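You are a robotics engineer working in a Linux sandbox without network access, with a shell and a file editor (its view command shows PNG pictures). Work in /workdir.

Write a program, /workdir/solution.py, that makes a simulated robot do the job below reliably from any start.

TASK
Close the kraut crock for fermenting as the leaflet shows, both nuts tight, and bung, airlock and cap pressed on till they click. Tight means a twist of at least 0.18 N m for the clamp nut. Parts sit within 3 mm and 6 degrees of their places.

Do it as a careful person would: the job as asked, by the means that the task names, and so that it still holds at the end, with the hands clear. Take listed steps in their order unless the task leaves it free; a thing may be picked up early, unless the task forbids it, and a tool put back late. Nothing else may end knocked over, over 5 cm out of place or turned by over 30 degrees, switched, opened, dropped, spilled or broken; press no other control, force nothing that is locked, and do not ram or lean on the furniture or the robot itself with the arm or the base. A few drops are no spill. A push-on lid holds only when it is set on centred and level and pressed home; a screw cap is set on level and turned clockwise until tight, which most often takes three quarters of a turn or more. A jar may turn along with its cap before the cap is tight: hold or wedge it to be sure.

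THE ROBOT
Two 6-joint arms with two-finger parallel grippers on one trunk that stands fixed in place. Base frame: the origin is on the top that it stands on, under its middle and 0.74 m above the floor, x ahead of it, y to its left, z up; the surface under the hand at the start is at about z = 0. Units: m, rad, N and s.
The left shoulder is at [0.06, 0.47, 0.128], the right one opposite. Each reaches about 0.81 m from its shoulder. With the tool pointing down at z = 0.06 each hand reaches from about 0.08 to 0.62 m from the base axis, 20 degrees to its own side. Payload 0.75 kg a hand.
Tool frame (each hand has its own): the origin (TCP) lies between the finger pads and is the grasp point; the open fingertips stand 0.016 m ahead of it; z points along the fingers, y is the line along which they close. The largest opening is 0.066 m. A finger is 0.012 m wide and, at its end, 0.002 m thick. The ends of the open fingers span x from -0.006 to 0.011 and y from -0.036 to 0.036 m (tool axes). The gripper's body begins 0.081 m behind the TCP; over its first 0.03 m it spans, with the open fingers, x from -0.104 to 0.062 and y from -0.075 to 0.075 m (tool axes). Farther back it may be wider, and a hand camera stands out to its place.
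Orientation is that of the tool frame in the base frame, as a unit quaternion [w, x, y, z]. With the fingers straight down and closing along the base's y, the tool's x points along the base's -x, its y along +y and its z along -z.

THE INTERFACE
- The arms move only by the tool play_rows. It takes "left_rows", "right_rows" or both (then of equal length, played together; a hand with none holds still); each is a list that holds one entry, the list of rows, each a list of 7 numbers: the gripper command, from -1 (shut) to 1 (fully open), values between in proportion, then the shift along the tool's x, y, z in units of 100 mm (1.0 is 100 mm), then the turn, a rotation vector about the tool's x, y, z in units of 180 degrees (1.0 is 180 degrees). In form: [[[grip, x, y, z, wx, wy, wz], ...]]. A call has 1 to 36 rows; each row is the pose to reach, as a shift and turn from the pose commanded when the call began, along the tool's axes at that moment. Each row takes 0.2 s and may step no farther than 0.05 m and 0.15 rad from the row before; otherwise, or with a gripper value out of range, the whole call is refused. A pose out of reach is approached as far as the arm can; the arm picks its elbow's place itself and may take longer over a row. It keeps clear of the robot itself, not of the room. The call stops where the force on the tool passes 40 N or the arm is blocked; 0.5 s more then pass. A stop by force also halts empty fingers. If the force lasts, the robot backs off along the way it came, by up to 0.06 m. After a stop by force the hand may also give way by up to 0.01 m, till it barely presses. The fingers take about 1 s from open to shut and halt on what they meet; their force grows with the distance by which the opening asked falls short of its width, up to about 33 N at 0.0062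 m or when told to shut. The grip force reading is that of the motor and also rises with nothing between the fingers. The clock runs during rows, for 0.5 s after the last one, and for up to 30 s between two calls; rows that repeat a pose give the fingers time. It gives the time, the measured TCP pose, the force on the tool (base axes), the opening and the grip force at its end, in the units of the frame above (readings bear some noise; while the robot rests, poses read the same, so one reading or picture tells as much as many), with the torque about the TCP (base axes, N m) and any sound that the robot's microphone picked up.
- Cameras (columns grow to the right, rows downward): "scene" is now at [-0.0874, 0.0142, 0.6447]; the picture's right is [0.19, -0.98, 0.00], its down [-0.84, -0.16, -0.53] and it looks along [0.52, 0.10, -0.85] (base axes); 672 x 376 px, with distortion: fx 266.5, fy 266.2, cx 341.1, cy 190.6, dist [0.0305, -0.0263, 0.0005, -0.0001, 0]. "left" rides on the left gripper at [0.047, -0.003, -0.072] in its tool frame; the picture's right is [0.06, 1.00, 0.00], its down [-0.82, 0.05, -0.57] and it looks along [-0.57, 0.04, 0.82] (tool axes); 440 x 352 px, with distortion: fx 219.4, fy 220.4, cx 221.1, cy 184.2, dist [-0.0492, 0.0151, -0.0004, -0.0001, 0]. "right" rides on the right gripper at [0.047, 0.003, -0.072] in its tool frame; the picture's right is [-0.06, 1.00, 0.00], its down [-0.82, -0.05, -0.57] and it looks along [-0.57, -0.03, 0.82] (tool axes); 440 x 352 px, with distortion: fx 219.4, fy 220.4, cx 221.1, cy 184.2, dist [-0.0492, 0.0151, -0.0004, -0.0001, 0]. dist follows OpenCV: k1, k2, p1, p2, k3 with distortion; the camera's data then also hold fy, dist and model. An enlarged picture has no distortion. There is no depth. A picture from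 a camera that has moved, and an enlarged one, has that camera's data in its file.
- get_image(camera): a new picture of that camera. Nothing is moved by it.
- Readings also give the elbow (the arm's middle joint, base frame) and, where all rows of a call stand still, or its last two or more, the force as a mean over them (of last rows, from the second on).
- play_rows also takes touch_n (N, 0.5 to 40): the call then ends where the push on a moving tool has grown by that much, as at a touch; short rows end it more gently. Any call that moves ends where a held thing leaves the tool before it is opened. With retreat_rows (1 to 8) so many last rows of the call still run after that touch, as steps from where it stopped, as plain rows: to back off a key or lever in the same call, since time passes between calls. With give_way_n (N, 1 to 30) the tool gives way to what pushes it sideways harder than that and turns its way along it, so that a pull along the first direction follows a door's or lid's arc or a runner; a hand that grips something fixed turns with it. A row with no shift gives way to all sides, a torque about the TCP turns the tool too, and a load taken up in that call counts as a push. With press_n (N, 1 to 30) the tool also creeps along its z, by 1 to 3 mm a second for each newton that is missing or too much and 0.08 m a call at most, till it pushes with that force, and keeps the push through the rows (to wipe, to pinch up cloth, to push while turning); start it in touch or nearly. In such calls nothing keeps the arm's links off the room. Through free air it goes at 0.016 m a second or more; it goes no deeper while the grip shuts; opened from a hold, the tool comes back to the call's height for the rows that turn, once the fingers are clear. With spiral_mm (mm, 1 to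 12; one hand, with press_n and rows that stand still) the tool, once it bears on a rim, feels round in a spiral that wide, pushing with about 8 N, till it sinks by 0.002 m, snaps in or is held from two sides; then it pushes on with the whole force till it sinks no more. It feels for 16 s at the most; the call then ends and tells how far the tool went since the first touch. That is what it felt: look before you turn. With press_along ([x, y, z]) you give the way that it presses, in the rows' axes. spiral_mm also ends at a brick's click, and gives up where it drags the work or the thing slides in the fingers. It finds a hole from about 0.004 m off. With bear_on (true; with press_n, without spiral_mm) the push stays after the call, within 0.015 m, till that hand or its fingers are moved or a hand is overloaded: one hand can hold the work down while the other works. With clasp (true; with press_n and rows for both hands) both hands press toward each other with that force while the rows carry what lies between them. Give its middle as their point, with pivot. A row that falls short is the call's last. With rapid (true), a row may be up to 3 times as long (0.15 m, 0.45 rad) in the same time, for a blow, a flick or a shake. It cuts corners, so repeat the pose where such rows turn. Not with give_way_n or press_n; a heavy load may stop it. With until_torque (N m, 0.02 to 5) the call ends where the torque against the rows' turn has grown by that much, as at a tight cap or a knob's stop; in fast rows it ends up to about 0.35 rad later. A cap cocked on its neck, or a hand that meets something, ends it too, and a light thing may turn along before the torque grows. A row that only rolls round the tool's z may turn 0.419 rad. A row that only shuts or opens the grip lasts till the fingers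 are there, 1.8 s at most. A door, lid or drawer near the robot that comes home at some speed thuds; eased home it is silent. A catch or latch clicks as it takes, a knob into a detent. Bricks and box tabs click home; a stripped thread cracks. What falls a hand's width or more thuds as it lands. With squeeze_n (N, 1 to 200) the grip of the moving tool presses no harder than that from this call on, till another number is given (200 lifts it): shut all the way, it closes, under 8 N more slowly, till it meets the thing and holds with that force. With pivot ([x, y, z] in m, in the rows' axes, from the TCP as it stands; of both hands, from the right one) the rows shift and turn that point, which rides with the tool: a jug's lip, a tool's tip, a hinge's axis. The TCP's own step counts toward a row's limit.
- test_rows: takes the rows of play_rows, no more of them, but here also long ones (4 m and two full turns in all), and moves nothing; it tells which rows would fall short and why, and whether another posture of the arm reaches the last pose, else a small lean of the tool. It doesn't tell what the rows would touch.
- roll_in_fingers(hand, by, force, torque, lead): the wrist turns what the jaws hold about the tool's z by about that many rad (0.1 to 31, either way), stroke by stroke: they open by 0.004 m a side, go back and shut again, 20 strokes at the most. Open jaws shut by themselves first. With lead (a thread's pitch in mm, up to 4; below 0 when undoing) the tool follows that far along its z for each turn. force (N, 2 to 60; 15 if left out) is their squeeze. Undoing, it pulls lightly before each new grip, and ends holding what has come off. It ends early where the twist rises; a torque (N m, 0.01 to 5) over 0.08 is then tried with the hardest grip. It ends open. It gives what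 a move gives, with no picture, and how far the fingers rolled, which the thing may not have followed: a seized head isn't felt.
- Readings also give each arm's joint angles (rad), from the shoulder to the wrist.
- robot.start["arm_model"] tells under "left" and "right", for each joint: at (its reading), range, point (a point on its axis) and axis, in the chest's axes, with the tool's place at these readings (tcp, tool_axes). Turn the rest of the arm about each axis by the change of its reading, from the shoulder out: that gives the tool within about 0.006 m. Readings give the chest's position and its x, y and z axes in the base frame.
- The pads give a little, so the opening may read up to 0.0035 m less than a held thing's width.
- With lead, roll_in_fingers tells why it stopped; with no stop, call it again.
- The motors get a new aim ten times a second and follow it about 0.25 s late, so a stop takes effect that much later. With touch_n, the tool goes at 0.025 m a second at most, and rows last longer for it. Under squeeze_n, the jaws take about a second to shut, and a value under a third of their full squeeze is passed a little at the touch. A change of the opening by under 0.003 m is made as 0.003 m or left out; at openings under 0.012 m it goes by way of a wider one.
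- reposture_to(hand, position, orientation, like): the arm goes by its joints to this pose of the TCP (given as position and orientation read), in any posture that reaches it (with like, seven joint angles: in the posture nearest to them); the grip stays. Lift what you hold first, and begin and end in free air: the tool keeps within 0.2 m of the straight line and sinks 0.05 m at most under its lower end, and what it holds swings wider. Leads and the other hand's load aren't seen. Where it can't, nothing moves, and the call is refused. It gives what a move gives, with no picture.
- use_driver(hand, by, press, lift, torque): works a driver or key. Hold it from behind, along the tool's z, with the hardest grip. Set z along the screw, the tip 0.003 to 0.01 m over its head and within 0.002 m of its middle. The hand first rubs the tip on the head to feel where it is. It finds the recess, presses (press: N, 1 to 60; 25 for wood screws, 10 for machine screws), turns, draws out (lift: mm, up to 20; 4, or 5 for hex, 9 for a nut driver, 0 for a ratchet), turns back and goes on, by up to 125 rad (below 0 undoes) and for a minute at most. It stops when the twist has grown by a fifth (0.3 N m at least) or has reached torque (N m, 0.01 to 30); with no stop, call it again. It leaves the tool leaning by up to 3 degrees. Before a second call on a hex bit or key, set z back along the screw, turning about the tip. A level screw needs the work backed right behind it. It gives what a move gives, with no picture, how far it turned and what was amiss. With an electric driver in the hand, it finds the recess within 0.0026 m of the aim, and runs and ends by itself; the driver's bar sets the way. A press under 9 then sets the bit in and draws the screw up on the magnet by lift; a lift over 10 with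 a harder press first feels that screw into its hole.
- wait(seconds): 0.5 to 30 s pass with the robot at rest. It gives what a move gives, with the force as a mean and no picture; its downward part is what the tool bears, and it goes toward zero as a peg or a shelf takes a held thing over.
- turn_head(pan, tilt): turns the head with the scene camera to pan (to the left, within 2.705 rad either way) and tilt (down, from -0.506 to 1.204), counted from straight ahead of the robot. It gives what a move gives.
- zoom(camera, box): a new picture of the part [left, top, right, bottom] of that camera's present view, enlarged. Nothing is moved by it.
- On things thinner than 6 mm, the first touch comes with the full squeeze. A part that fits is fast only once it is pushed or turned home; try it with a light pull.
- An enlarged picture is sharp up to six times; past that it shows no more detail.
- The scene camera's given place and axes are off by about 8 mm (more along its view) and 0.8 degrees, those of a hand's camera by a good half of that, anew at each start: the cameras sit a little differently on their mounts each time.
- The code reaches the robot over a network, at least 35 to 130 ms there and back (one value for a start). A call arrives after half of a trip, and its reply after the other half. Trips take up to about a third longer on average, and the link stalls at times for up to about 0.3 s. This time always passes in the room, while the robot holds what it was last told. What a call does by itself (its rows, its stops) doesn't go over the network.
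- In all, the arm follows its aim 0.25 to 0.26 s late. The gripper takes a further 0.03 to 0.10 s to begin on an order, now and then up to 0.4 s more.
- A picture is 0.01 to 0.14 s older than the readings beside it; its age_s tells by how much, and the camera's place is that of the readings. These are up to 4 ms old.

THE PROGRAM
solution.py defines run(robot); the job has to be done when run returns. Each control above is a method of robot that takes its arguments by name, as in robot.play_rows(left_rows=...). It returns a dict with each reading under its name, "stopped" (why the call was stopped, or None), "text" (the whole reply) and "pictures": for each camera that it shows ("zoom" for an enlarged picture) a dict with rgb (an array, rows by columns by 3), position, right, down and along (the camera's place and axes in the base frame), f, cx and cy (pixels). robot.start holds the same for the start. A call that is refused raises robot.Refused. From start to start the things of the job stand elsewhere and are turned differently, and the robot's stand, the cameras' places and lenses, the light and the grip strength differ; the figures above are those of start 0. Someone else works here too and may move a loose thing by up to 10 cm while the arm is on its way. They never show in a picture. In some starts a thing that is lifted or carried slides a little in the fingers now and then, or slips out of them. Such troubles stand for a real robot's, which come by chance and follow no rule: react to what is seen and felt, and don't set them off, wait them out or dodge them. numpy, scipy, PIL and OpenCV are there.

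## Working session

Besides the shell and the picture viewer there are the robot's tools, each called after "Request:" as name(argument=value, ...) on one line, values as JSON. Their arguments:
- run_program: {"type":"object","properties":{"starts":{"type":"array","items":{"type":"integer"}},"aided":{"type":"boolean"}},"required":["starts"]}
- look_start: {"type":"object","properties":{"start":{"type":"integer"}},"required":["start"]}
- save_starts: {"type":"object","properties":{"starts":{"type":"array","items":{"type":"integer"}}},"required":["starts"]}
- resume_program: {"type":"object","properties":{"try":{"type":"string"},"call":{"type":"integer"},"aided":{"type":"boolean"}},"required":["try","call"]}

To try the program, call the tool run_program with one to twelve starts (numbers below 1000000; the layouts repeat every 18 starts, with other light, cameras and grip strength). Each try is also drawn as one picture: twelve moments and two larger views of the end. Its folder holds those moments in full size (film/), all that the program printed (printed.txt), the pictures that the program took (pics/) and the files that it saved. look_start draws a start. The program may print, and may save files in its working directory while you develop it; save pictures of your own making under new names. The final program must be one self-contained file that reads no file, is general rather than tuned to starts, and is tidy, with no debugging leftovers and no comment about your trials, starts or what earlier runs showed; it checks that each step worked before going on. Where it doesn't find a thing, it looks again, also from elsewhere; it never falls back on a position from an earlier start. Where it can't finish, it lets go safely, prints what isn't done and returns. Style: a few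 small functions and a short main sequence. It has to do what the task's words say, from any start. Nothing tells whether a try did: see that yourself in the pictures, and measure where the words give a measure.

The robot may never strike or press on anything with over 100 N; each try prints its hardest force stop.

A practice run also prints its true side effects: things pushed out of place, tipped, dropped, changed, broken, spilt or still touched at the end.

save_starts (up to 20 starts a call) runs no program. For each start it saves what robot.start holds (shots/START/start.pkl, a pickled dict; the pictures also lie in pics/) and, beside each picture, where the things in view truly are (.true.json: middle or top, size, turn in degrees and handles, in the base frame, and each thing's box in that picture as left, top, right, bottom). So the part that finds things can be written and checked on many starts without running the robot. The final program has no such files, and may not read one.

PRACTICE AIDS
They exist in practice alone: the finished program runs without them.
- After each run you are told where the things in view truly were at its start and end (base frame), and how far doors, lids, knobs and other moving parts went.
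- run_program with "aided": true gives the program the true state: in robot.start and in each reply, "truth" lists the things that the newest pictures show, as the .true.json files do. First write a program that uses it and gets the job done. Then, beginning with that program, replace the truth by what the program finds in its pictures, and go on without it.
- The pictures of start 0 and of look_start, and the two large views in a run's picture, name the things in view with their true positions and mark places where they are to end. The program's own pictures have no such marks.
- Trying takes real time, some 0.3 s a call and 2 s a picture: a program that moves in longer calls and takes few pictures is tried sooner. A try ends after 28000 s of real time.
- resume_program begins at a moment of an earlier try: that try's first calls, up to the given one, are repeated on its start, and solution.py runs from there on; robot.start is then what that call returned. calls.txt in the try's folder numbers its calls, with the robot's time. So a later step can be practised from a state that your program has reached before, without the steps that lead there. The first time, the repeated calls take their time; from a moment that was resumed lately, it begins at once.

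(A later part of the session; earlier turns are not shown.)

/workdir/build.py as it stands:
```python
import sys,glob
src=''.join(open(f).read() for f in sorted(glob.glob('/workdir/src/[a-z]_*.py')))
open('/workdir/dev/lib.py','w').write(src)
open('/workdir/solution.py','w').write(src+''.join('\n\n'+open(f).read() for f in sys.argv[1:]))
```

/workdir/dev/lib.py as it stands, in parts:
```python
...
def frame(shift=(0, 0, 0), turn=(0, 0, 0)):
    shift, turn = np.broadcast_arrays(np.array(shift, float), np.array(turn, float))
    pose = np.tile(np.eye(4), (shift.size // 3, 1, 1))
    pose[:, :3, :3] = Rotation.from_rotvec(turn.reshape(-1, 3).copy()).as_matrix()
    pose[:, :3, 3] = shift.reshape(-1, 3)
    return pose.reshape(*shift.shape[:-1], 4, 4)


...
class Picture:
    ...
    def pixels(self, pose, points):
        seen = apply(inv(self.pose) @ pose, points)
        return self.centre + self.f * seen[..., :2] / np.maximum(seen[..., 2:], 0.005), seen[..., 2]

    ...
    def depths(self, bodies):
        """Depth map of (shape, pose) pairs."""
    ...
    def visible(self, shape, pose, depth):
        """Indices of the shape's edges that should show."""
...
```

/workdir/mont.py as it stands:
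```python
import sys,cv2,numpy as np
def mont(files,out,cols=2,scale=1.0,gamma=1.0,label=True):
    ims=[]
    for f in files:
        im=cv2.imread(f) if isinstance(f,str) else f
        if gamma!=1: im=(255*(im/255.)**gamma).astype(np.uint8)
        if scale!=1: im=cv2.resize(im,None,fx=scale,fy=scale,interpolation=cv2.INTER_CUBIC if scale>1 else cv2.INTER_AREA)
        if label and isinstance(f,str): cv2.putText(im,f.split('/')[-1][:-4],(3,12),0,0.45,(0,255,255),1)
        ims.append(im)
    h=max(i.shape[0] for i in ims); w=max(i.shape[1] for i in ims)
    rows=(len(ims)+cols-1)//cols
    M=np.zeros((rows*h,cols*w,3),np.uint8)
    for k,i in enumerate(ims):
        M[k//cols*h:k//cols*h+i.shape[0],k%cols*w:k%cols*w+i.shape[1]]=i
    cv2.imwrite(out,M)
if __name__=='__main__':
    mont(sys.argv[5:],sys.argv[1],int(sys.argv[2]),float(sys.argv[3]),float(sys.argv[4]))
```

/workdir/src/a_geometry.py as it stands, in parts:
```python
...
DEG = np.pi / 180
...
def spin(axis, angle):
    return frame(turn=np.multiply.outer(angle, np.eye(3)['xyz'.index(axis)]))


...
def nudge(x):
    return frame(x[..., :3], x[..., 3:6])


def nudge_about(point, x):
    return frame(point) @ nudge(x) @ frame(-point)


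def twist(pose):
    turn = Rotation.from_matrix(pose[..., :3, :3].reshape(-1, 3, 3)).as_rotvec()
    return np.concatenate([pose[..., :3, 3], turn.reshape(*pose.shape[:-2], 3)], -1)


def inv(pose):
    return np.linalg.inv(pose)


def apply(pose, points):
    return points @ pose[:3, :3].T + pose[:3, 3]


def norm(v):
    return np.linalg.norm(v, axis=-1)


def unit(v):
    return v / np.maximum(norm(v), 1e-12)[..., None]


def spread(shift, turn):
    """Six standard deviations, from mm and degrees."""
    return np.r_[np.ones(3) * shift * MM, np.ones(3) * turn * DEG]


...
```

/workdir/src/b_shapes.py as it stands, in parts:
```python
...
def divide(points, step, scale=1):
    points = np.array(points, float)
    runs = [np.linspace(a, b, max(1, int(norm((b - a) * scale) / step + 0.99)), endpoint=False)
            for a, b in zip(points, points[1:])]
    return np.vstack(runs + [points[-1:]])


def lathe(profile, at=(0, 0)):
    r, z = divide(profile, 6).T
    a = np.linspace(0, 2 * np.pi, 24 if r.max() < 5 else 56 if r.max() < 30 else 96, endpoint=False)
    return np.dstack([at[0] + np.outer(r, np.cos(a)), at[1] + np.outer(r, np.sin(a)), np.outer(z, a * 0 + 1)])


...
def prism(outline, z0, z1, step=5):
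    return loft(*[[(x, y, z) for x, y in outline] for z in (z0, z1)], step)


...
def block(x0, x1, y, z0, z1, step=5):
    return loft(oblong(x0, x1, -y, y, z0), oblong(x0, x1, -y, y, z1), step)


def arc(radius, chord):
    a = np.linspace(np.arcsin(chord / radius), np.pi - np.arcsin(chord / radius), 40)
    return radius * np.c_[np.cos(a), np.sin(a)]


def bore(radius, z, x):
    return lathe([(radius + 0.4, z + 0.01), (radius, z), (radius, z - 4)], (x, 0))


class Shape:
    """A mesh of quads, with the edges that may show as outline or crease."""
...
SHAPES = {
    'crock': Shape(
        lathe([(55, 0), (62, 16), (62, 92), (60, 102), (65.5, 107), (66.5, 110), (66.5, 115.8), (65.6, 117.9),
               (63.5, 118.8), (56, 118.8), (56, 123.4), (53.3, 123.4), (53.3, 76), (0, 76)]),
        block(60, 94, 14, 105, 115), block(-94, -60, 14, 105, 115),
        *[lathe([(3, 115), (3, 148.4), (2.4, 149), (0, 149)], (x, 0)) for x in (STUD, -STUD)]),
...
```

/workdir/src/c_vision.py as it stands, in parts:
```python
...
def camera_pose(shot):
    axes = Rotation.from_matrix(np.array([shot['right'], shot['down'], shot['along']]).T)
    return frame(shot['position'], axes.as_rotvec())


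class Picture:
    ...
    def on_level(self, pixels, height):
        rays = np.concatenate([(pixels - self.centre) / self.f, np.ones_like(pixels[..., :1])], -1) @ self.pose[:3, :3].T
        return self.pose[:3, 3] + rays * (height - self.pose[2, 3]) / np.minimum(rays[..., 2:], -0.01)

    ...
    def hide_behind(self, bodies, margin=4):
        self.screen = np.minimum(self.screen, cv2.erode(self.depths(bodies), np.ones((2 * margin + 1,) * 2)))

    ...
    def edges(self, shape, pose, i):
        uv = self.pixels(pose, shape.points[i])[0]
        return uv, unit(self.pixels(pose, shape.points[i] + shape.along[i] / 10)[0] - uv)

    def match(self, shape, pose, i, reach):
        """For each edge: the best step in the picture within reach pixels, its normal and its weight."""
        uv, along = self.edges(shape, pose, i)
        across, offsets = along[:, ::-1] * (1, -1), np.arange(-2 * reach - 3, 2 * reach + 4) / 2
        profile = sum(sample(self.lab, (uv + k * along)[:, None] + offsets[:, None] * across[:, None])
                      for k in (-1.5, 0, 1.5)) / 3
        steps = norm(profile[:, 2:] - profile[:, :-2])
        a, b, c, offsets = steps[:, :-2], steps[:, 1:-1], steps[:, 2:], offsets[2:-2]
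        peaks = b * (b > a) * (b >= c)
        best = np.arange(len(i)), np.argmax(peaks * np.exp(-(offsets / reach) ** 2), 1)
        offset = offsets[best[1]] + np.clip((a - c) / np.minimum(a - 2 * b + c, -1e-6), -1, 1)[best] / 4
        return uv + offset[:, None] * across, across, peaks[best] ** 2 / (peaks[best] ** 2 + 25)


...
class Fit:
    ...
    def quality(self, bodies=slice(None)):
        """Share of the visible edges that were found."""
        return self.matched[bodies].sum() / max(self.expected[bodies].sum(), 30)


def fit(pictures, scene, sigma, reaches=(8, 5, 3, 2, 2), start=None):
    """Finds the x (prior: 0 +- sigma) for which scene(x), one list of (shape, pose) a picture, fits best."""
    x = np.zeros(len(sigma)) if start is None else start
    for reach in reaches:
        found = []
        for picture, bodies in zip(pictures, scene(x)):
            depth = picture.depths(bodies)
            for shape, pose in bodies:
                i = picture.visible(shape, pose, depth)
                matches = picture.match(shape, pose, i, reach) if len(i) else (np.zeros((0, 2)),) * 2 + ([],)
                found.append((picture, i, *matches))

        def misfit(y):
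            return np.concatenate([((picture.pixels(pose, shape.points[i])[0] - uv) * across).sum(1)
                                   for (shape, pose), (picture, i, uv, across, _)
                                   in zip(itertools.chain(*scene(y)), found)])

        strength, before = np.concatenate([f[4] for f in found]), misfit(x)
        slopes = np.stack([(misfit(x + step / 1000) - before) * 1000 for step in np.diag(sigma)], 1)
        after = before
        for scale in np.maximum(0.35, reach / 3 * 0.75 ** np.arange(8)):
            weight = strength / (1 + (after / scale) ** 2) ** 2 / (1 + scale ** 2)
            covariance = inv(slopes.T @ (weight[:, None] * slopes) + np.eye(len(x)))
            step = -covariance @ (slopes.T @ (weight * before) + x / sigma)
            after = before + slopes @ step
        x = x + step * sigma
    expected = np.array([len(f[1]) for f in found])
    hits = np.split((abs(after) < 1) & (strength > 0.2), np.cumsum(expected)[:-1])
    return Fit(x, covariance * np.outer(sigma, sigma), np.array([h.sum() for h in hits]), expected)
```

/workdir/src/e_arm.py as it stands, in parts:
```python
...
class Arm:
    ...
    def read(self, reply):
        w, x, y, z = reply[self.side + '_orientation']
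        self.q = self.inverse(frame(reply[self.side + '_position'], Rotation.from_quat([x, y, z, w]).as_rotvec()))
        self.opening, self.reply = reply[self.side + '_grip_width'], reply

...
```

```bash
cd /workdir && rm -f tmp/a.png; cat > dev/util.py <<'E'
import sys,glob,pickle,time; sys.path[:0]=['/workdir','/workdir/dev']
from lib import *
from mont import mont
np.set_printoptions(suppress=True,linewidth=200)
def true_pose(t):
    n=t['name'].split()[-1]; c=t['centre']; T=frame([c[0],c[1],0],[0,0,np.radians(t['yaw'])])
    if n=='stone': T=T@frame([0,-.0295,0])
    if n=='cup': T=T@frame([0,0,.0163],[0,np.pi/2,0])@frame([0,0,-.0295])
    return n,T
def overlay(pic,bodies,scale=1,gamma=.7):
    im=cv2.resize((255*(pic.rgb[...,::-1]/255.)**gamma).astype(np.uint8),None,fx=scale,fy=scale,interpolation=cv2.INTER_CUBIC)
    D=pic.depths(bodies)
    for sh,T in bodies:
        for u,v in (pic.pixels(T,sh.points[pic.visible(sh,T,D)])[0]+.5)*scale-.5: cv2.circle(im,(int(round(u*8)),int(round(v*8))),5,(0,255,0),-1,cv2.LINE_AA,3)
    return im
def data(): return {int(f.split('start')[1].split('/')[0]):pickle.load(open(f,'rb')) for f in sorted(glob.glob('/workdir/runs/012_*/data.pkl'))}
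E
python3 - <<'E'
import sys; sys.path[:0]=['dev']
from util import *
D=data()
ims=[D[s]['full']['pictures']['scene']['rgb'][...,::-1].copy() for s in (19,30,32,34)]
mont(ims,'tmp/a.png',2,1.4,.8)
print(D[19]['hand'][0][1].keys())
for s,d in D.items(): print(s,[round(float(np.median(z['rgb'])),0) for z in d['scene']], d['scene'][0]['f'])
E
```

```text
dict_keys(['stopped', 'text', '0.96 times; it has an f, cx and cy of its own', 'truth', 'pictures'])
19 [108.0, 104.0, 123.0, 105.0] 527.9
21 [139.0, 124.0, 156.0, 130.0] 641.0
22 [97.0, 96.0, 110.0, 97.0] 511.0
23 [124.0, 116.0, 139.0, 123.0] 515.4
26 [100.0, 96.0, 108.0, 98.0] 547.2
29 [127.0, 118.0, 143.0, 122.0] 595.0
30 [114.0, 107.0, 127.0, 107.0] 567.9
31 [112.0, 109.0, 130.0, 112.0] 515.8
32 [115.0, 102.0, 125.0, 104.0] 593.0
34 [101.0, 92.0, 106.0, 90.0] 631.6
```

View /workdir/tmp/a.png

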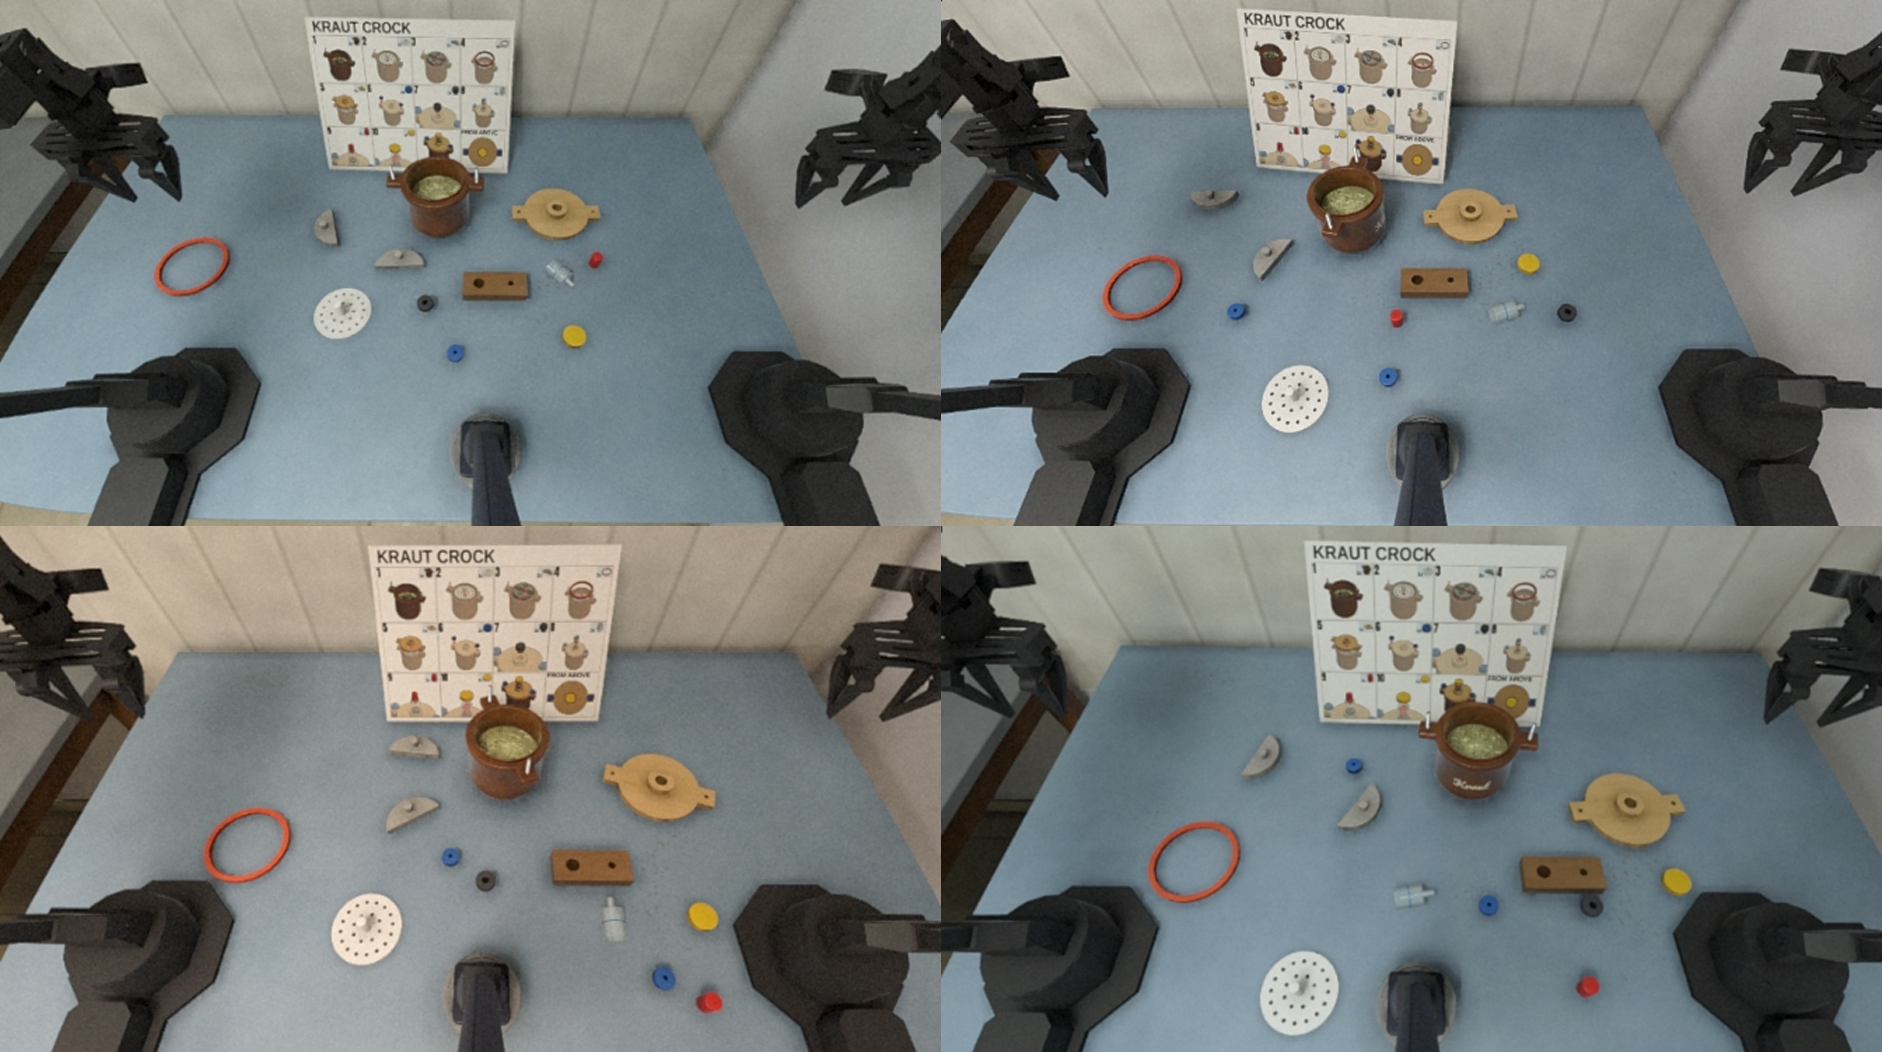

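```bash
cd /workdir && cat >> src/c_vision.py <<'E'
def search(picture, shape, poses, reach):
    """Slides each pose up to reach pixels across the picture; returns them at their best, the best first."""
    step = max(1.0, reach / 12)
    lab = cv2.GaussianBlur(picture.lab, (0, 0), step * 0.7)
    gx, gy = (cv2.Sobel(lab, -1, *d) * step for d in ((1, 0), (0, 1)))
    steps = np.array([norm(gx * np.sin(a) - gy * np.cos(a)) for a in np.arange(12) * np.pi / 12])
    steps = np.pad((steps - np.roll(steps, 6, 0)) / (steps + 30), [(0, 0)] + [(int(reach) + 2,) * 2] * 2)
    offsets = np.arange(-reach, reach + 0.1, step)
    shifts, results = np.stack(np.meshgrid(offsets, offsets), -1).reshape(-1, 1, 2), []
    for pose in poses:
        i = picture.visible(shape, pose, picture.depths([(shape, pose)]))
        uv, along = picture.edges(shape, pose, i[::len(i) // 300 + 1])
        u, v = np.rint(uv + shifts + int(reach) + 2).astype(int).transpose(2, 0, 1)
        scores = steps[np.rint(np.arctan2(along[:, 1], along[:, 0]) * 12 / np.pi).astype(int) % 12, v, u].sum(1)
        middle = apply(pose, shape.middle)
        moved = picture.on_level(picture.pixels(pose, shape.middle)[0] + shifts[scores.argmax(), 0], middle[2])
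        results.append((scores.max() / max(len(uv), 30), frame(moved - middle) @ pose))
    return [pose for _, pose in sorted(results, key=lambda result: -result[0])]


def measure(picture, shape, pose, sigma, reaches=(8, 5, 3, 2, 2)):
    """Fits one shape, moving and turning it along the base's axes."""
    middle = apply(pose, shape.middle)
    result = fit([picture], lambda x: [[(shape, nudge_about(middle, x) @ pose)]], sigma, reaches)
    return nudge_about(middle, result.x) @ pose, result


E
python3 build.py; rm -f tmp/a.png; cat > tmp/u1.py <<'E'
import sys; sys.path[:0]=['dev']
from util import *
D=data(); out=[]; ims=[]; Q={}
for s,d in D.items():
    for t,z in d['zoom']:
        n,T=true_pose(t); P=Picture(z,camera_pose(z)); sh=SHAPES[n]; t0=time.time()
        if n=='leaflet': T=T
        poses=[T] if n in('grid','seal','nut','bung','bell','cap','leaflet') else [frame(apply(T,sh.middle))@spin('z',a)@frame(-apply(T,sh.middle))@T for a in np.arange(0,360 if n in('stone','cup','holder') else 180,10)*DEG+.07]
        G=search(P,sh,poses,.022*P.f/norm(T[:3,3]-P.pose[:3,3]))[0]; t1=time.time()
        G,r=measure(P,sh,G,spread([10,10,8],[1,1,6]))
        e=twist(G@inv(T)); Q.setdefault(n,[]).append((r.quality(),abs((np.degrees(e[5])+90)%180-90) if n in('crock','lid') else abs(np.degrees(e[5])),t1-t0,time.time()-t1,apply(G,sh.middle)[2]-apply(T,sh.middle)[2]))
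        out.append((s,n,z,G,T))
        if s==30: ims.append(overlay(P,[(sh,G)]))
for n,v in Q.items(): v=np.array(v); print(n,np.round(v[:,0],2),'yaw',v[:,1].max().round(1),v[:,2:4].mean(0).round(2),'dz',(v[:,4].mean()*1e3).round(1))
pickle.dump(out,open('tmp/zoomfit.pkl','wb'))
mont(ims,'tmp/a.png',4,.72)
E
python3 tmp/u1.py; python3 - <<'E'
import sys; sys.path[:0]=['/workdir/dev']
from util import *
L=pickle.load(open('/workdir/runs/005_start0/log.pkl','rb'))
X=[]
for l in L:
    if 'pic' in l and l['cam']=='right':
        w,x,y,z=l['read']['right_orientation']; T=frame(l['read']['right_position'],Rotation.from_quat([x,y,z,w]).as_rotvec()); X.append(twist(inv(T)@camera_pose(l['pic'])))
print(np.round(np.std(X,0)*1e3,2))
E
```

```text
crock [0.59 0.58 0.6  0.46 0.51 0.5  0.56 0.47 0.46 0.55] yaw 5.8 [0.38 0.06] dz 3.1
grid [0.74 0.71 0.76 0.71 0.69 0.2  0.78 0.78 0.75 0.68] yaw 0.3 [0.13 0.03] dz 3.2
stone [0.75 0.81 0.09 0.49 0.5  0.44 0.64 0.76 0.72 0.7  0.44 0.56 0.5  0.69 0.59 0.68 0.65 0.7  0.54 0.49] yaw 127.2 [0.31 0.02] dz -1.3
seal [0.62 0.59 0.15 0.67 0.71 0.67 0.66 0.7  0.67 0.63] yaw 0.4 [0.13 0.02] dz 8.6
lid [0.68 0.71 0.94 0.69 0.7  0.72 0.7  0.72 0.68 0.72] yaw 5.8 [0.29 0.04] dz -0.3
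bell [1.   1.   1.   1.   1.   1.   0.98 1.   0.62 1.  ] yaw 0.3 [0.13 0.01] dz 1.5
nut [0.3  0.76 0.81 0.84 0.81 0.8  0.79 0.76 0.8  0.79 0.87 0.81 0.82 0.83 0.79 0.8  0.69 0.78 0.75] yaw 0.1 [0.13 0.02] dz 2.6
bung [0.79 0.85 0.79 0.77 0.8  0.77 0.7  0.16 0.78 0.69] yaw 0.2 [0.12 0.02] dz 1.8
cup [0.41 0.11 0.46 0.27 0.37 0.27 0.35 0.25 0.26 0.38] yaw 178.5 [0.31 0.02] dz 1.2
cap [1.   0.98 1.   0.98 1.   0.98 1.   0.98 0.98 0.98] yaw 0.3 [0.12 0.02] dz -0.1
holder [0.94 1.   0.99 0.98 0.98 1.   0.98 0.98] yaw 0.7 [0.38 0.03] dz 0.1
[0.35 0.41 0.26 0.96 0.83 1.08]
```

View /workdir/tmp/a.png

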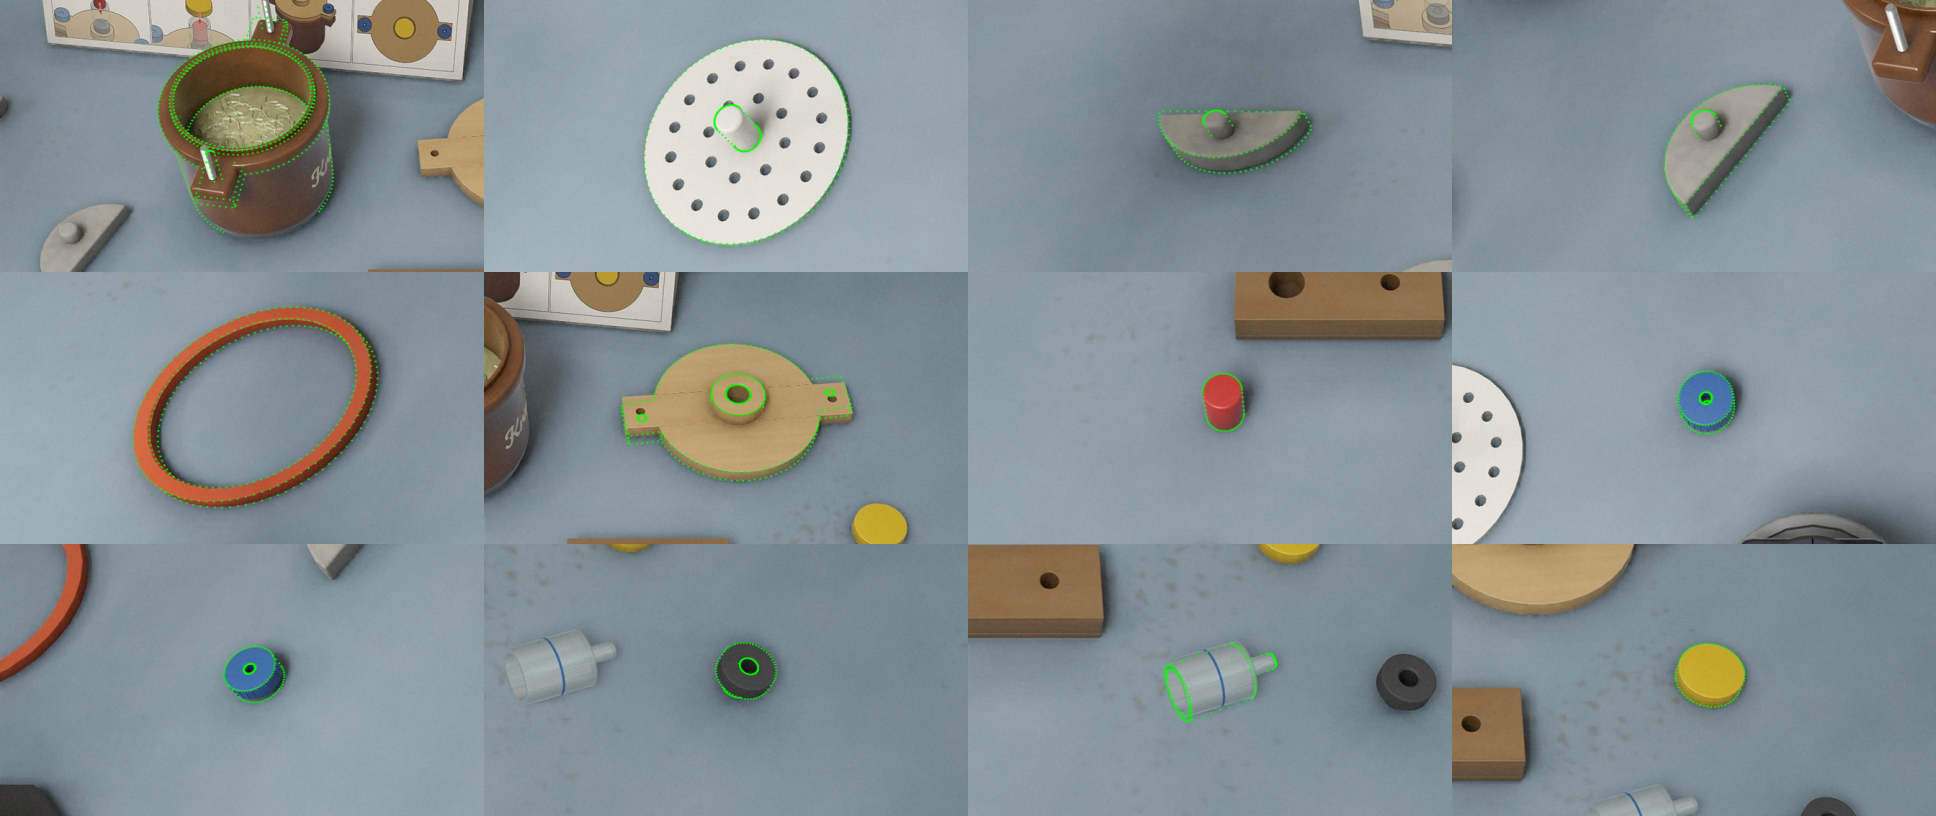

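```bash
cd /workdir && rm -f tmp/a.png; python3 - <<'E'
import sys; sys.path[:0]=['/workdir/dev']
from util import *
L=[l for l in pickle.load(open('/workdir/runs/007_start0/log.pkl','rb')) if 'pic' in l]
print([(i,l['tag']) for i,l in enumerate(L)])
Z=pickle.load(open('tmp/zoomfit.pkl','rb'))
c=[z['rgb'][:,120:560,::-1].copy() for s,n,z,G,T in Z if n=='crock' and s in(19,32,34)]
H=pickle.load(open('tmp/hand7.pkl','rb')) if 0 else None
ims=[l['pic']['rgb'][...,::-1].copy() for l in L if l['tag'] in('crock','cup')]
mont(c+ims[:9],'tmp/a.png',4,1.1,.6)
E
```

```text
[(0, 'pic'), (1, 'p0'), (2, 'p0'), (3, 'p0'), (4, 'p0'), (5, 'p0'), (6, 'p0'), (7, 'p0'), (8, 'p0'), (9, 'p0'), (10, 'p1'), (11, 'p1'), (12, 'p1'), (13, 'p1'), (14, 'p1'), (15, 'p1'), (16, 'p1'), (17, 'p1'), (18, 'p1'), (19, 'p2'), (20, 'p2'), (21, 'p2'), (22, 'p2'), (23, 'p2'), (24, 'p2'), (25, 'p2'), (26, 'p2'), (27, 'p2'), (28, 'p3'), (29, 'p3'), (30, 'p3'), (31, 'p3'), (32, 'p3'), (33, 'p3'), (34, 'p3'), (35, 'p3'), (36, 'p3'), (37, 'p4'), (38, 'p4'), (39, 'p4'), (40, 'p4'), (41, 'p4'), (42, 'p4'), (43, 'p4'), (44, 'p4'), (45, 'p4'), (46, 'p5'), (47, 'p5'), (48, 'p5'), (49, 'p5'), (50, 'p5'), (51, 'p5'), (52, 'p5'), (53, 'p5'), (54, 'p5'), (55, 'crock'), (56, 'crock'), (57, 'crock'), (58, 'crock'), (59, 'crock'), (60, 'crock'), (61, 'crock'), (62, 'crock'), (63, 'crock'), (64, 'crock'), (65, 'crock'), (66, 'crock'), (67, 'crock'), (68, 'crock'), (69, 'crock'), (70, 'crock')]
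```

View /workdir/tmp/a.png

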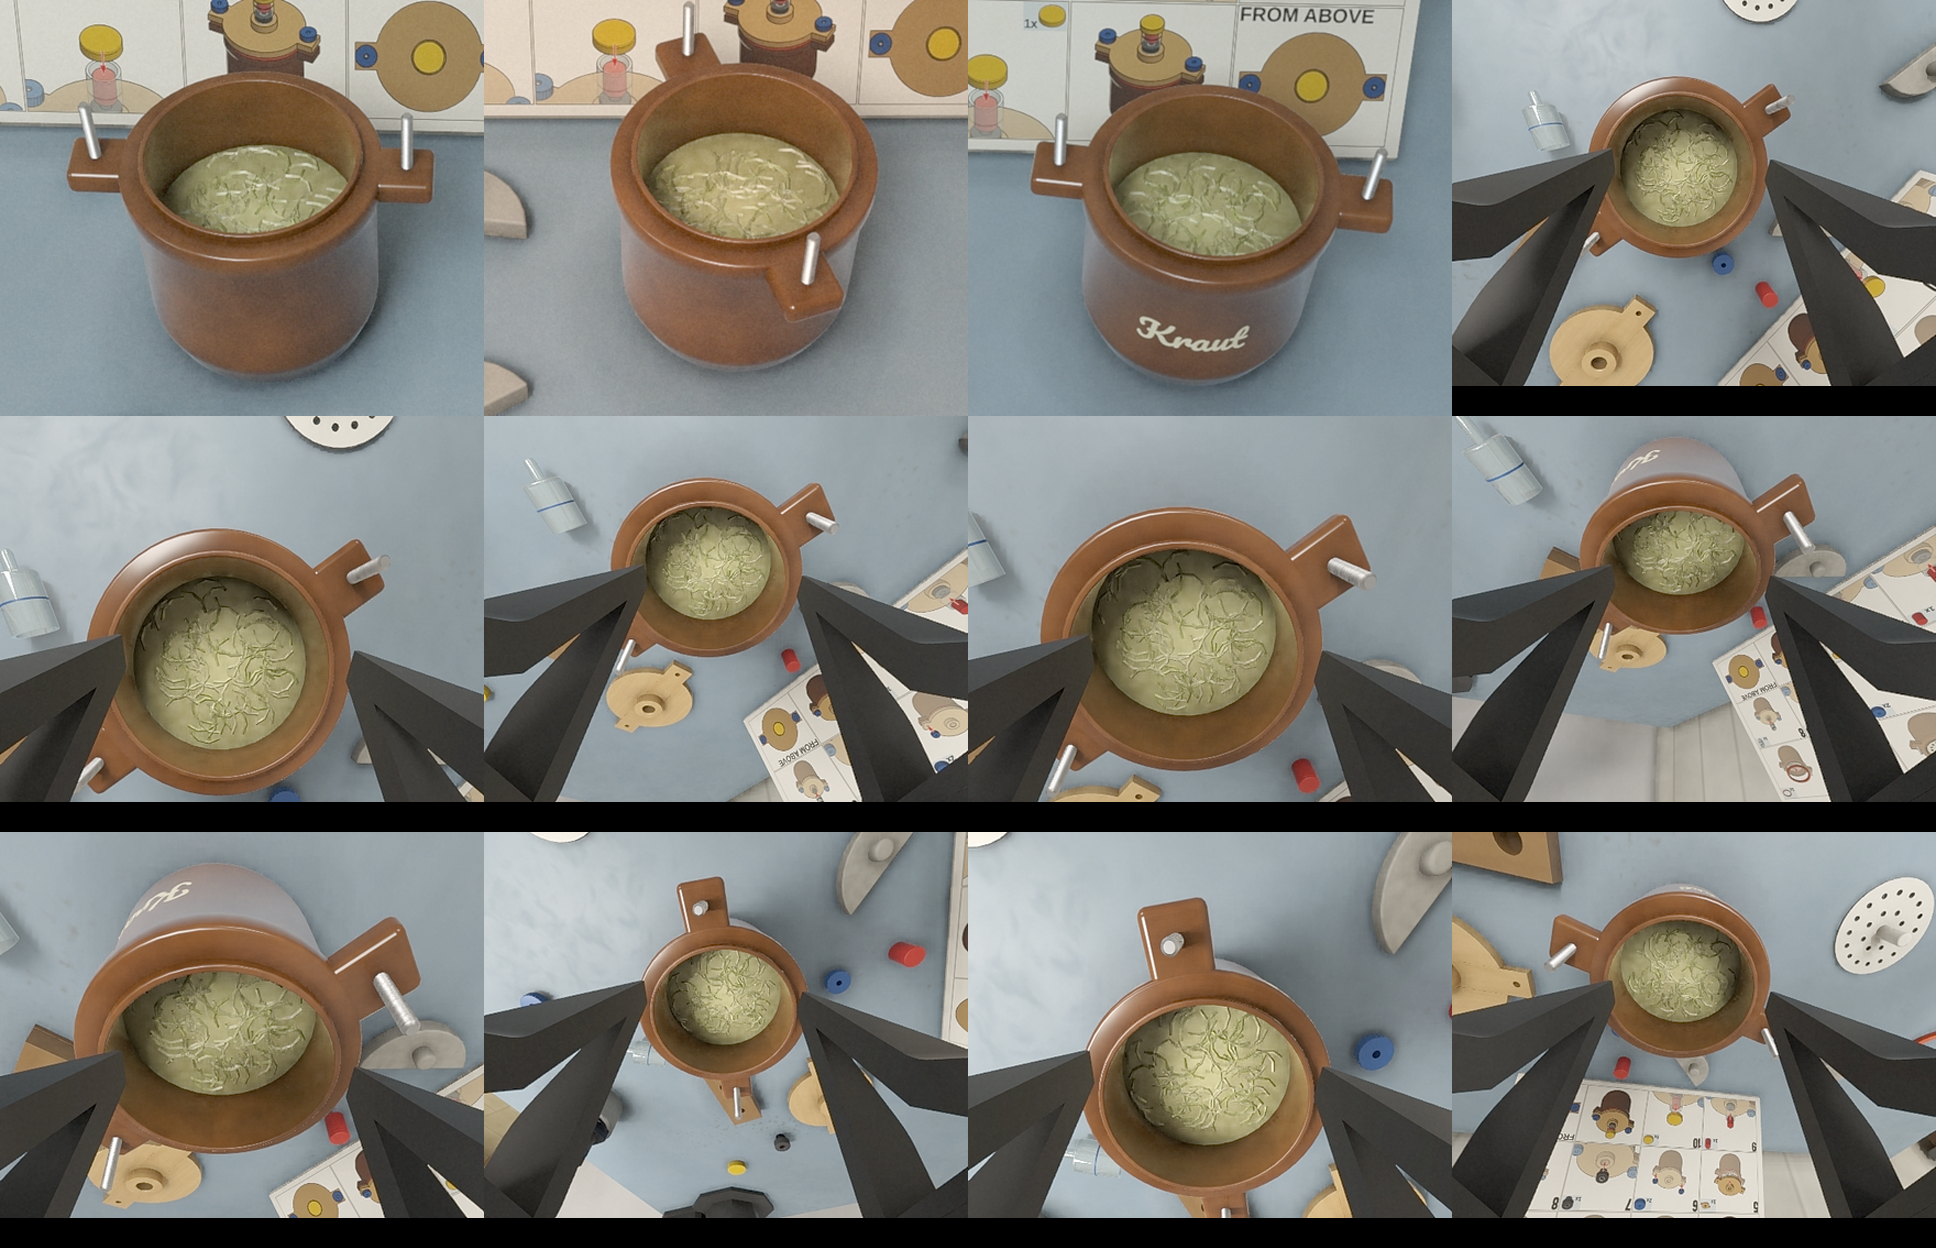

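```bash
cd /workdir && python3 - <<'E'
import re
s=open('src/c_vision.py').read()
s=s.replace('''        uv = self.pixels(pose, shape.points[i])[0]
        return uv, unit(self.pixels(pose, shape.points[i] + shape.along[i] / 10)[0] - uv)
''','''        """Middles, directions and weights (by length) of edges in the picture."""
        uv = self.pixels(pose, shape.points[i])[0]
        along = (self.pixels(pose, shape.points[i] + shape.along[i] / 10)[0] - uv) * 10
        return uv, unit(along), np.minimum(norm(along) / 5, 2)
''')
s=s.replace('''its normal and its weight."""
        uv, along = self.edges(shape, pose, i)
''','''its normal, weight and strength."""
        uv, along, length = self.edges(shape, pose, i)
        if not len(i):
            return uv, along, length, length
''')
s=s.replace("across, peaks[best] ** 2 /","across, length, peaks[best] ** 2 /")
s=s.replace('''                matches = picture.match(shape, pose, i, reach) if len(i) else (np.zeros((0, 2)),) * 2 + ([],)
                found.append((picture, i, *matches))
''','''                found.append((picture, i, *picture.match(shape, pose, i, reach)))
''')
s=s.replace("(picture, i, uv, across, _)","(picture, i, uv, across, *_)")
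s=s.replace('''        strength, before = np.concatenate([f[4] for f in found]), misfit(x)
''','''        length, strength = (np.concatenate([f[k] for f in found]) for k in (4, 5))
        before = misfit(x)
''')
s=s.replace("weight = strength / (1","weight = length * strength / (1")
s=s.replace('''    expected = np.array([len(f[1]) for f in found])
    hits = np.split((abs(after) < 1) & (strength > 0.2), np.cumsum(expected)[:-1])
    return Fit(x, covariance * np.outer(sigma, sigma), np.array([h.sum() for h in hits]), expected)
''','''    body = np.repeat(np.arange(len(found)), [len(f[1]) for f in found])
    matched, expected = (np.bincount(body, length * hit, len(found)) for hit in ((abs(after) < 1) & (strength > 0.2), 1))
    return Fit(x, covariance * np.outer(sigma, sigma), matched, expected)
''')
s=s.replace("max(self.expected[bodies].sum(), 30)","max(self.expected[bodies].sum(), 10)")
s=s.replace("uv, along = picture.edges(shape, pose, i[::len(i) // 300 + 1])","uv, along, length = picture.edges(shape, pose, i[::len(i) // 300 + 1])")
s=s.replace("% 12, v, u].sum(1)","% 12, v, u] @ length")
s=s.replace("scores.max() / max(len(uv), 30)","scores.max() / max(length.sum(), 10)")
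open('src/c_vision.py','w').write(s)
s=open('src/b_shapes.py').read()
s=s.replace('''    r, z = divide(profile, 6).T
''','''    r, z = divide(profile, 6 if np.max(profile) > 60 else 4).T
''')
open('src/b_shapes.py','w').write(s)
E
python3 build.py
cat > dev/shapes_p.py <<'E'
from util import *
def lug(x0,x1,y,z0,z1,b):
    def rr(y,x1,c): return [(x0,-y),(x1-c,-y),(x1,-y+c),(x1,y-c),(x1-c,y),(x0,y)]
    return prism(rr(y,x1,b),z0,z1)
P=dict(
crock=dict(ri=53.3,rl=56,zl=123.4,zf=118.8,rf=66.5,fb=3,zb=110,rb=62,zk=76,lx=94,ly=14,lz0=105,lz1=115,sx=80,sr=3,sz=149,r0=55,z0=16),
lid=dict(r=69,t=11.7,rb=22,zb=25.7,rh=10,lx=94,ly=17,hx=80,hr=3.5),
grid=dict(r=51,t=3.8,rp=7,z=38),stone=dict(r=50,d=9,t=16,kx=28.2,kr=7.4,z=31),seal=dict(ro=66,ri=57.4,t=7.7),
nut=dict(r=13.9,t=14.8,rh=3.1),bung=dict(r=15,z0=12.7,z=23,rs=9.5,rs0=8.2,rh=5),bell=dict(r=10.7,z=29.3),cap=dict(r=20,z=11),
cup=dict(r=16.3,z0=19.5,z=59,rs=4.76,zr=36,wr=.7,ri=13.8),holder=dict(x=60,y=25,t=24,x1=-30,r1=10.5,x2=30,r2=5.4))
def crock(ri,rl,zl,zf,rf,fb,zb,rb,zk,lx,ly,lz0,lz1,sx,sr,sz,r0,z0):
    return Shape(lathe([(r0,0),(r0*.3+rb*.7,z0*.3),(rb,z0),(rb,zb-8),(rf-1,zb-3),(rf,zb),(rf,zf-fb),(rf-.3*fb,zf-.3*fb),(rf-fb,zf),(rl,zf),(rl,zl),(ri,zl),(ri,zk),(0,zk)]),
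      block(60,lx,ly,lz0,lz1),block(-lx,-60,ly,lz0,lz1),*[lathe([(sr,lz1),(sr,sz-.6),(sr-.6,sz),(0,sz)],(s*sx,0)) for s in(-1,1)])
def lid(r,t,rb,zb,rh,lx,ly,hx,hr): return Shape(prism([(lx,ly),*arc(r,ly),(-lx,ly),(-lx,-ly),*-arc(r,ly),(lx,-ly)],0,t),lathe([(rb,t),(rb,zb),(rh,zb),(rh,t)]),bore(hr,t,hx),bore(hr,t,-hx))
def grid(r,t,rp,z): return Shape(lathe([(0,0),(r,0),(r,t),(rp,t),(rp,z-2),(rp-.6,z-.6),(rp-2,z),(0,z)]))
def stone(r,d,t,kx,kr,z): return Shape(prism(arc(r,d),0,t),lathe([(kr,t),(kr,z-2),(kr-.6,z-.6),(kr-2,z),(0,z)],(0,kx)))
def seal(ro,ri,t): return Shape(lathe([(ri,t/2),(ri,0),(ro,0),(ro,t),(ri,t),(ri,t/2)]))
def nut(r,t,rh): return Shape(lathe([(rh,5),(rh,0),(r,0),(r,t),(rh,t),(rh,t-5)]))
def bung(r,z0,z,rs,rs0,rh): return Shape(lathe([(0,0),(rs0,0),(rs,z0),(r,z0),(r,z-.8),(r-.8,z),(rh,z),(rh,z-5)]))
def bell(r,z): return Shape(lathe([(0,0),(r,0),(r,z-1),(r-1,z),(0,z)]))
def cap(r,z): return Shape(lathe([(0,0),(r,0),(r,z-1),(r-1,z),(0,z)]))
def band(r,z,w): return lathe([(r-.1,z-w),(r+.05,z-w),(r+.05,z+w),(r-.1,z+w)])
def cup(r,z0,z,rs,zr,wr,ri): return Shape(lathe([(0,0),(rs-1,0),(rs,2),(rs,z0),(r-1,z0),(r,z0+1),(r,z),(ri,z),(ri,z0+3)]),band(r,zr,wr))
def holder(x,y,t,x1,r1,x2,r2): return Shape(block(-x,x,y,0,t),bore(r1,t,x1),bore(r2,t,x2))
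import functools
@functools.lru_cache(64)
def make(n,d=None): return globals()[n](**{k:v+1e-4+(d[i] if d else 0) for i,(k,v) in enumerate(P[n].items())})
def refine(n,items,rounds=(4,3,2,2,2),sd=1.0,fixed=()):
    """items: (picture,pose,sigma6)"""
    m=len(P[n]); mids=[apply(T,SHAPES[n].middle) for p,T,s in items]
    @functools.lru_cache(2000)
    def ps(i,x): return nudge_about(mids[i],np.array(x))@items[i][1]
    def scene(x): sh=make(n,tuple(x[:m])); return [[(sh,ps(i,tuple(x[m+6*i:m+6*i+6])))] for i in range(len(items))]
    r=fit([p for p,T,s in items],scene,np.r_[[1e-4 if k in fixed else sd for k in P[n]],np.ravel([s for p,T,s in items])],rounds)
    print(n,len(items),'q %.2f'%r.quality(),' '.join('%s=%.2f'%(k,v+d)+('?' if c>.1**2 else '') for (k,v),d,c in zip(P[n].items(),r.x,np.diag(r.covariance))),flush=True)
    return scene(r.x)
E
cat > tmp/u2.py <<'E'
import sys; sys.path[:0]=['dev']
from shapes_p import *
Z=pickle.load(open('tmp/zoomfit.pkl','rb')); CAM={}; items={}
for s in sorted({z[0] for z in Z}):
    W=[(n,Picture(z,camera_pose(z)),G,T) for s_,n,z,G,T in Z if s_==s]
    U=[w for w in W if w[0] in('cap','bell','holder','grid','nut','bung','lid')]; C=U[0][1].pose
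    def res(x): return np.r_[np.ravel([p.pixels(inv(C@nudge(x)@inv(C))@T,SHAPES[n].middle)[0]-p.pixels(G,SHAPES[n].middle)[0] for n,p,G,T in U]),x/spread(8,.8)]
    x0=least_squares(res,np.zeros(6),loss='cauchy',x_scale=.01).x
    def scene(x): K=inv(C@nudge(x[:6])@inv(C)); return [[(SHAPES[n],K@frame([*x[6+3*i:8+3*i],0])@T@spin('z',x[8+3*i]))] for i,(n,p,G,T) in enumerate(U)]
    r=fit([u[1] for u in U],scene,np.r_[spread(8,.8),[.0003,.0003,.006]*len(U)],(5,3,2,2),np.r_[x0,np.zeros(3*len(U))])
    CAM[s]=C@nudge(r.x[:6]); print(s,np.round(r.x[:6]*1e3,1),round(r.quality(),2))
    for n,p,G,T in W:
        p.pose=CAM[s]; p.hide_behind([(SHAPES['crock'],[w[3] for w in W if w[0]=='crock'][0])] if n!='crock' else [])
        items.setdefault(n,[]).append((p,T,spread([.3,.3,.05],[.03,.03,.3])))
pickle.dump((CAM,items),open('tmp/sceneitems.pkl','wb'))
ims=[]
for n in P:
    S=refine(n,items[n][:12],sd=1.5); 
    if n in('crock','cup','seal','stone'): ims+=[overlay(items[n][k][0],S[k],2)[100:660,300:1050] for k in(0,6)]
mont(ims,'tmp/a.png',4,.66)
E
rm -f tmp/a.png; time python3 tmp/u2.py
```

```text
19 [-13.   -4.5   8.8   2.    1.5  -5.5] 0.83
21 [-5.1  8.5 -6.8  3.9  2.4 -8.5] 0.86
22 [ -8.4   0.6 -11.6 -11.6 -11.2   2.5] 0.9
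23 [ 0.2 -1.3 11.1 -1.6 11.5 -3.8] 0.85
26 [-4.1 -7.5  9.1 -1.7 -4.1 -4.8] 0.87
29 [-1.4  3.8  2.   6.8 13.7  8.5] 0.83
30 [  0.4   5.7  -0.8   3.1 -11.2   0.8] 0.85
31 [-3.  -3.3  7.6 -3.9 -5.  -2.1] 0.86
32 [ -0.7  -1.7  16.3   0.2 -11.6  -5.9] 0.88
34 [-2.1 -4.6 -0.7  5.8  5.9 -9.1] 0.83Traceback (most recent call last):
  File "/workdir/tmp/u2.py", line 18, in <module>
    S=refine(n,items[n][:12],sd=1.5);
  File "/workdir/dev/shapes_p.py", line 34, in refine
    r=fit([p for p,T,s in items],scene,np.r_[[1e-4 if k in fixed else sd for k in P[n]],np.ravel([s for p,T,s in items])],rounds)
  File "/workdir/dev/lib.py", line 293, in fit
    slopes = np.stack([(misfit(x + step / 1000) - before) * 1000 for step in np.diag(sigma)], 1)
                        ~~~~~~^^^^^^^^^^^^^^^^^
  File "/workdir/dev/lib.py", line 287, in misfit
    return np.concatenate([((picture.pixels(pose, shape.points[i])[0] - uv) * across).sum(1)
                                                  ~~~~~~~~~~~~^^^
IndexError: index 4969 is out of bounds for axis 0 with size 4968

real	0m6.765s
user	0m6.523s
sys	0m1.992s
```

View /workdir/tmp/a.png

```text
The path /workdir/tmp/a.png does not exist. Please provide a valid path.
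```

```bash
cd /workdir && python3 - <<'E'
s=open('dev/shapes_p.py').read()
s=s.replace("from util import *\n","""from util import *
import inspect,lib
exec(inspect.getsource(lib.Shape).replace('< 0.99999]','< 2]').replace("corners[np.unique(np.round(corners / 0.005), axis=0, return_index=True)[1]]","None").replace("< 0.3) & creases","< 0.3) & creases & (norm(edges[:,2])*norm(edges[:,3])>.5)"))
""")
s=s.replace("v+1e-4+(d[i]","v+.0137*np.sin(i*7.+1)+(d[i]").replace("(k,v+d)+('?'","(k,v+d+.0137*np.sin(list(P[n]).index(k)*7.+1))+('?'")
open('dev/shapes_p.py','w').write(s)
E
rm -f tmp/a.png; time python3 tmp/u2.py | tail -n +11
```

```text
crock 10 q 0.62 ri=53.54 rl=55.62 zl=121.39? zf=117.62? rf=67.51 fb=5.22? zb=114.07? rb=60.94? zk=74.40? lx=93.10 ly=13.84 lz0=102.71? lz1=113.43? sx=80.01 sr=2.88 sz=148.54? r0=52.89? z0=16.61?
lid 10 q 0.97 r=68.93 t=11.44 rb=21.77 zb=24.96 rh=10.06 lx=94.06 ly=17.04 hx=80.08 hr=3.67
grid 10 q 0.80 r=51.03 t=3.75? rp=7.02 z=38.14?
stone 12 q 0.80 r=49.62 d=9.24 t=14.17 kx=27.84? kr=7.24? z=30.36?
seal 10 q 0.80 ro=66.74 ri=58.16 t=7.14
nut 12 q 0.64 r=13.95 t=14.57? rh=3.21
bung 10 q 0.81 r=14.99 z0=12.14? z=23.22? rs=9.50? rs0=8.62? rh=4.60?
bell 10 q 0.98 r=10.75 z=29.22?
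cap 10 q 1.00 r=19.85 z=11.30?
cup 10 q 0.56 r=16.52 z0=19.24? z=58.98 rs=4.96 zr=36.96 wr=-0.01 ri=13.70?
holder 8 q 0.99 x=59.98 y=24.96 t=23.32 x1=-29.96 r1=10.57 x2=30.09 r2=5.56
real	0m12.040s
user	0m16.904s
sys	0m0.960s
```

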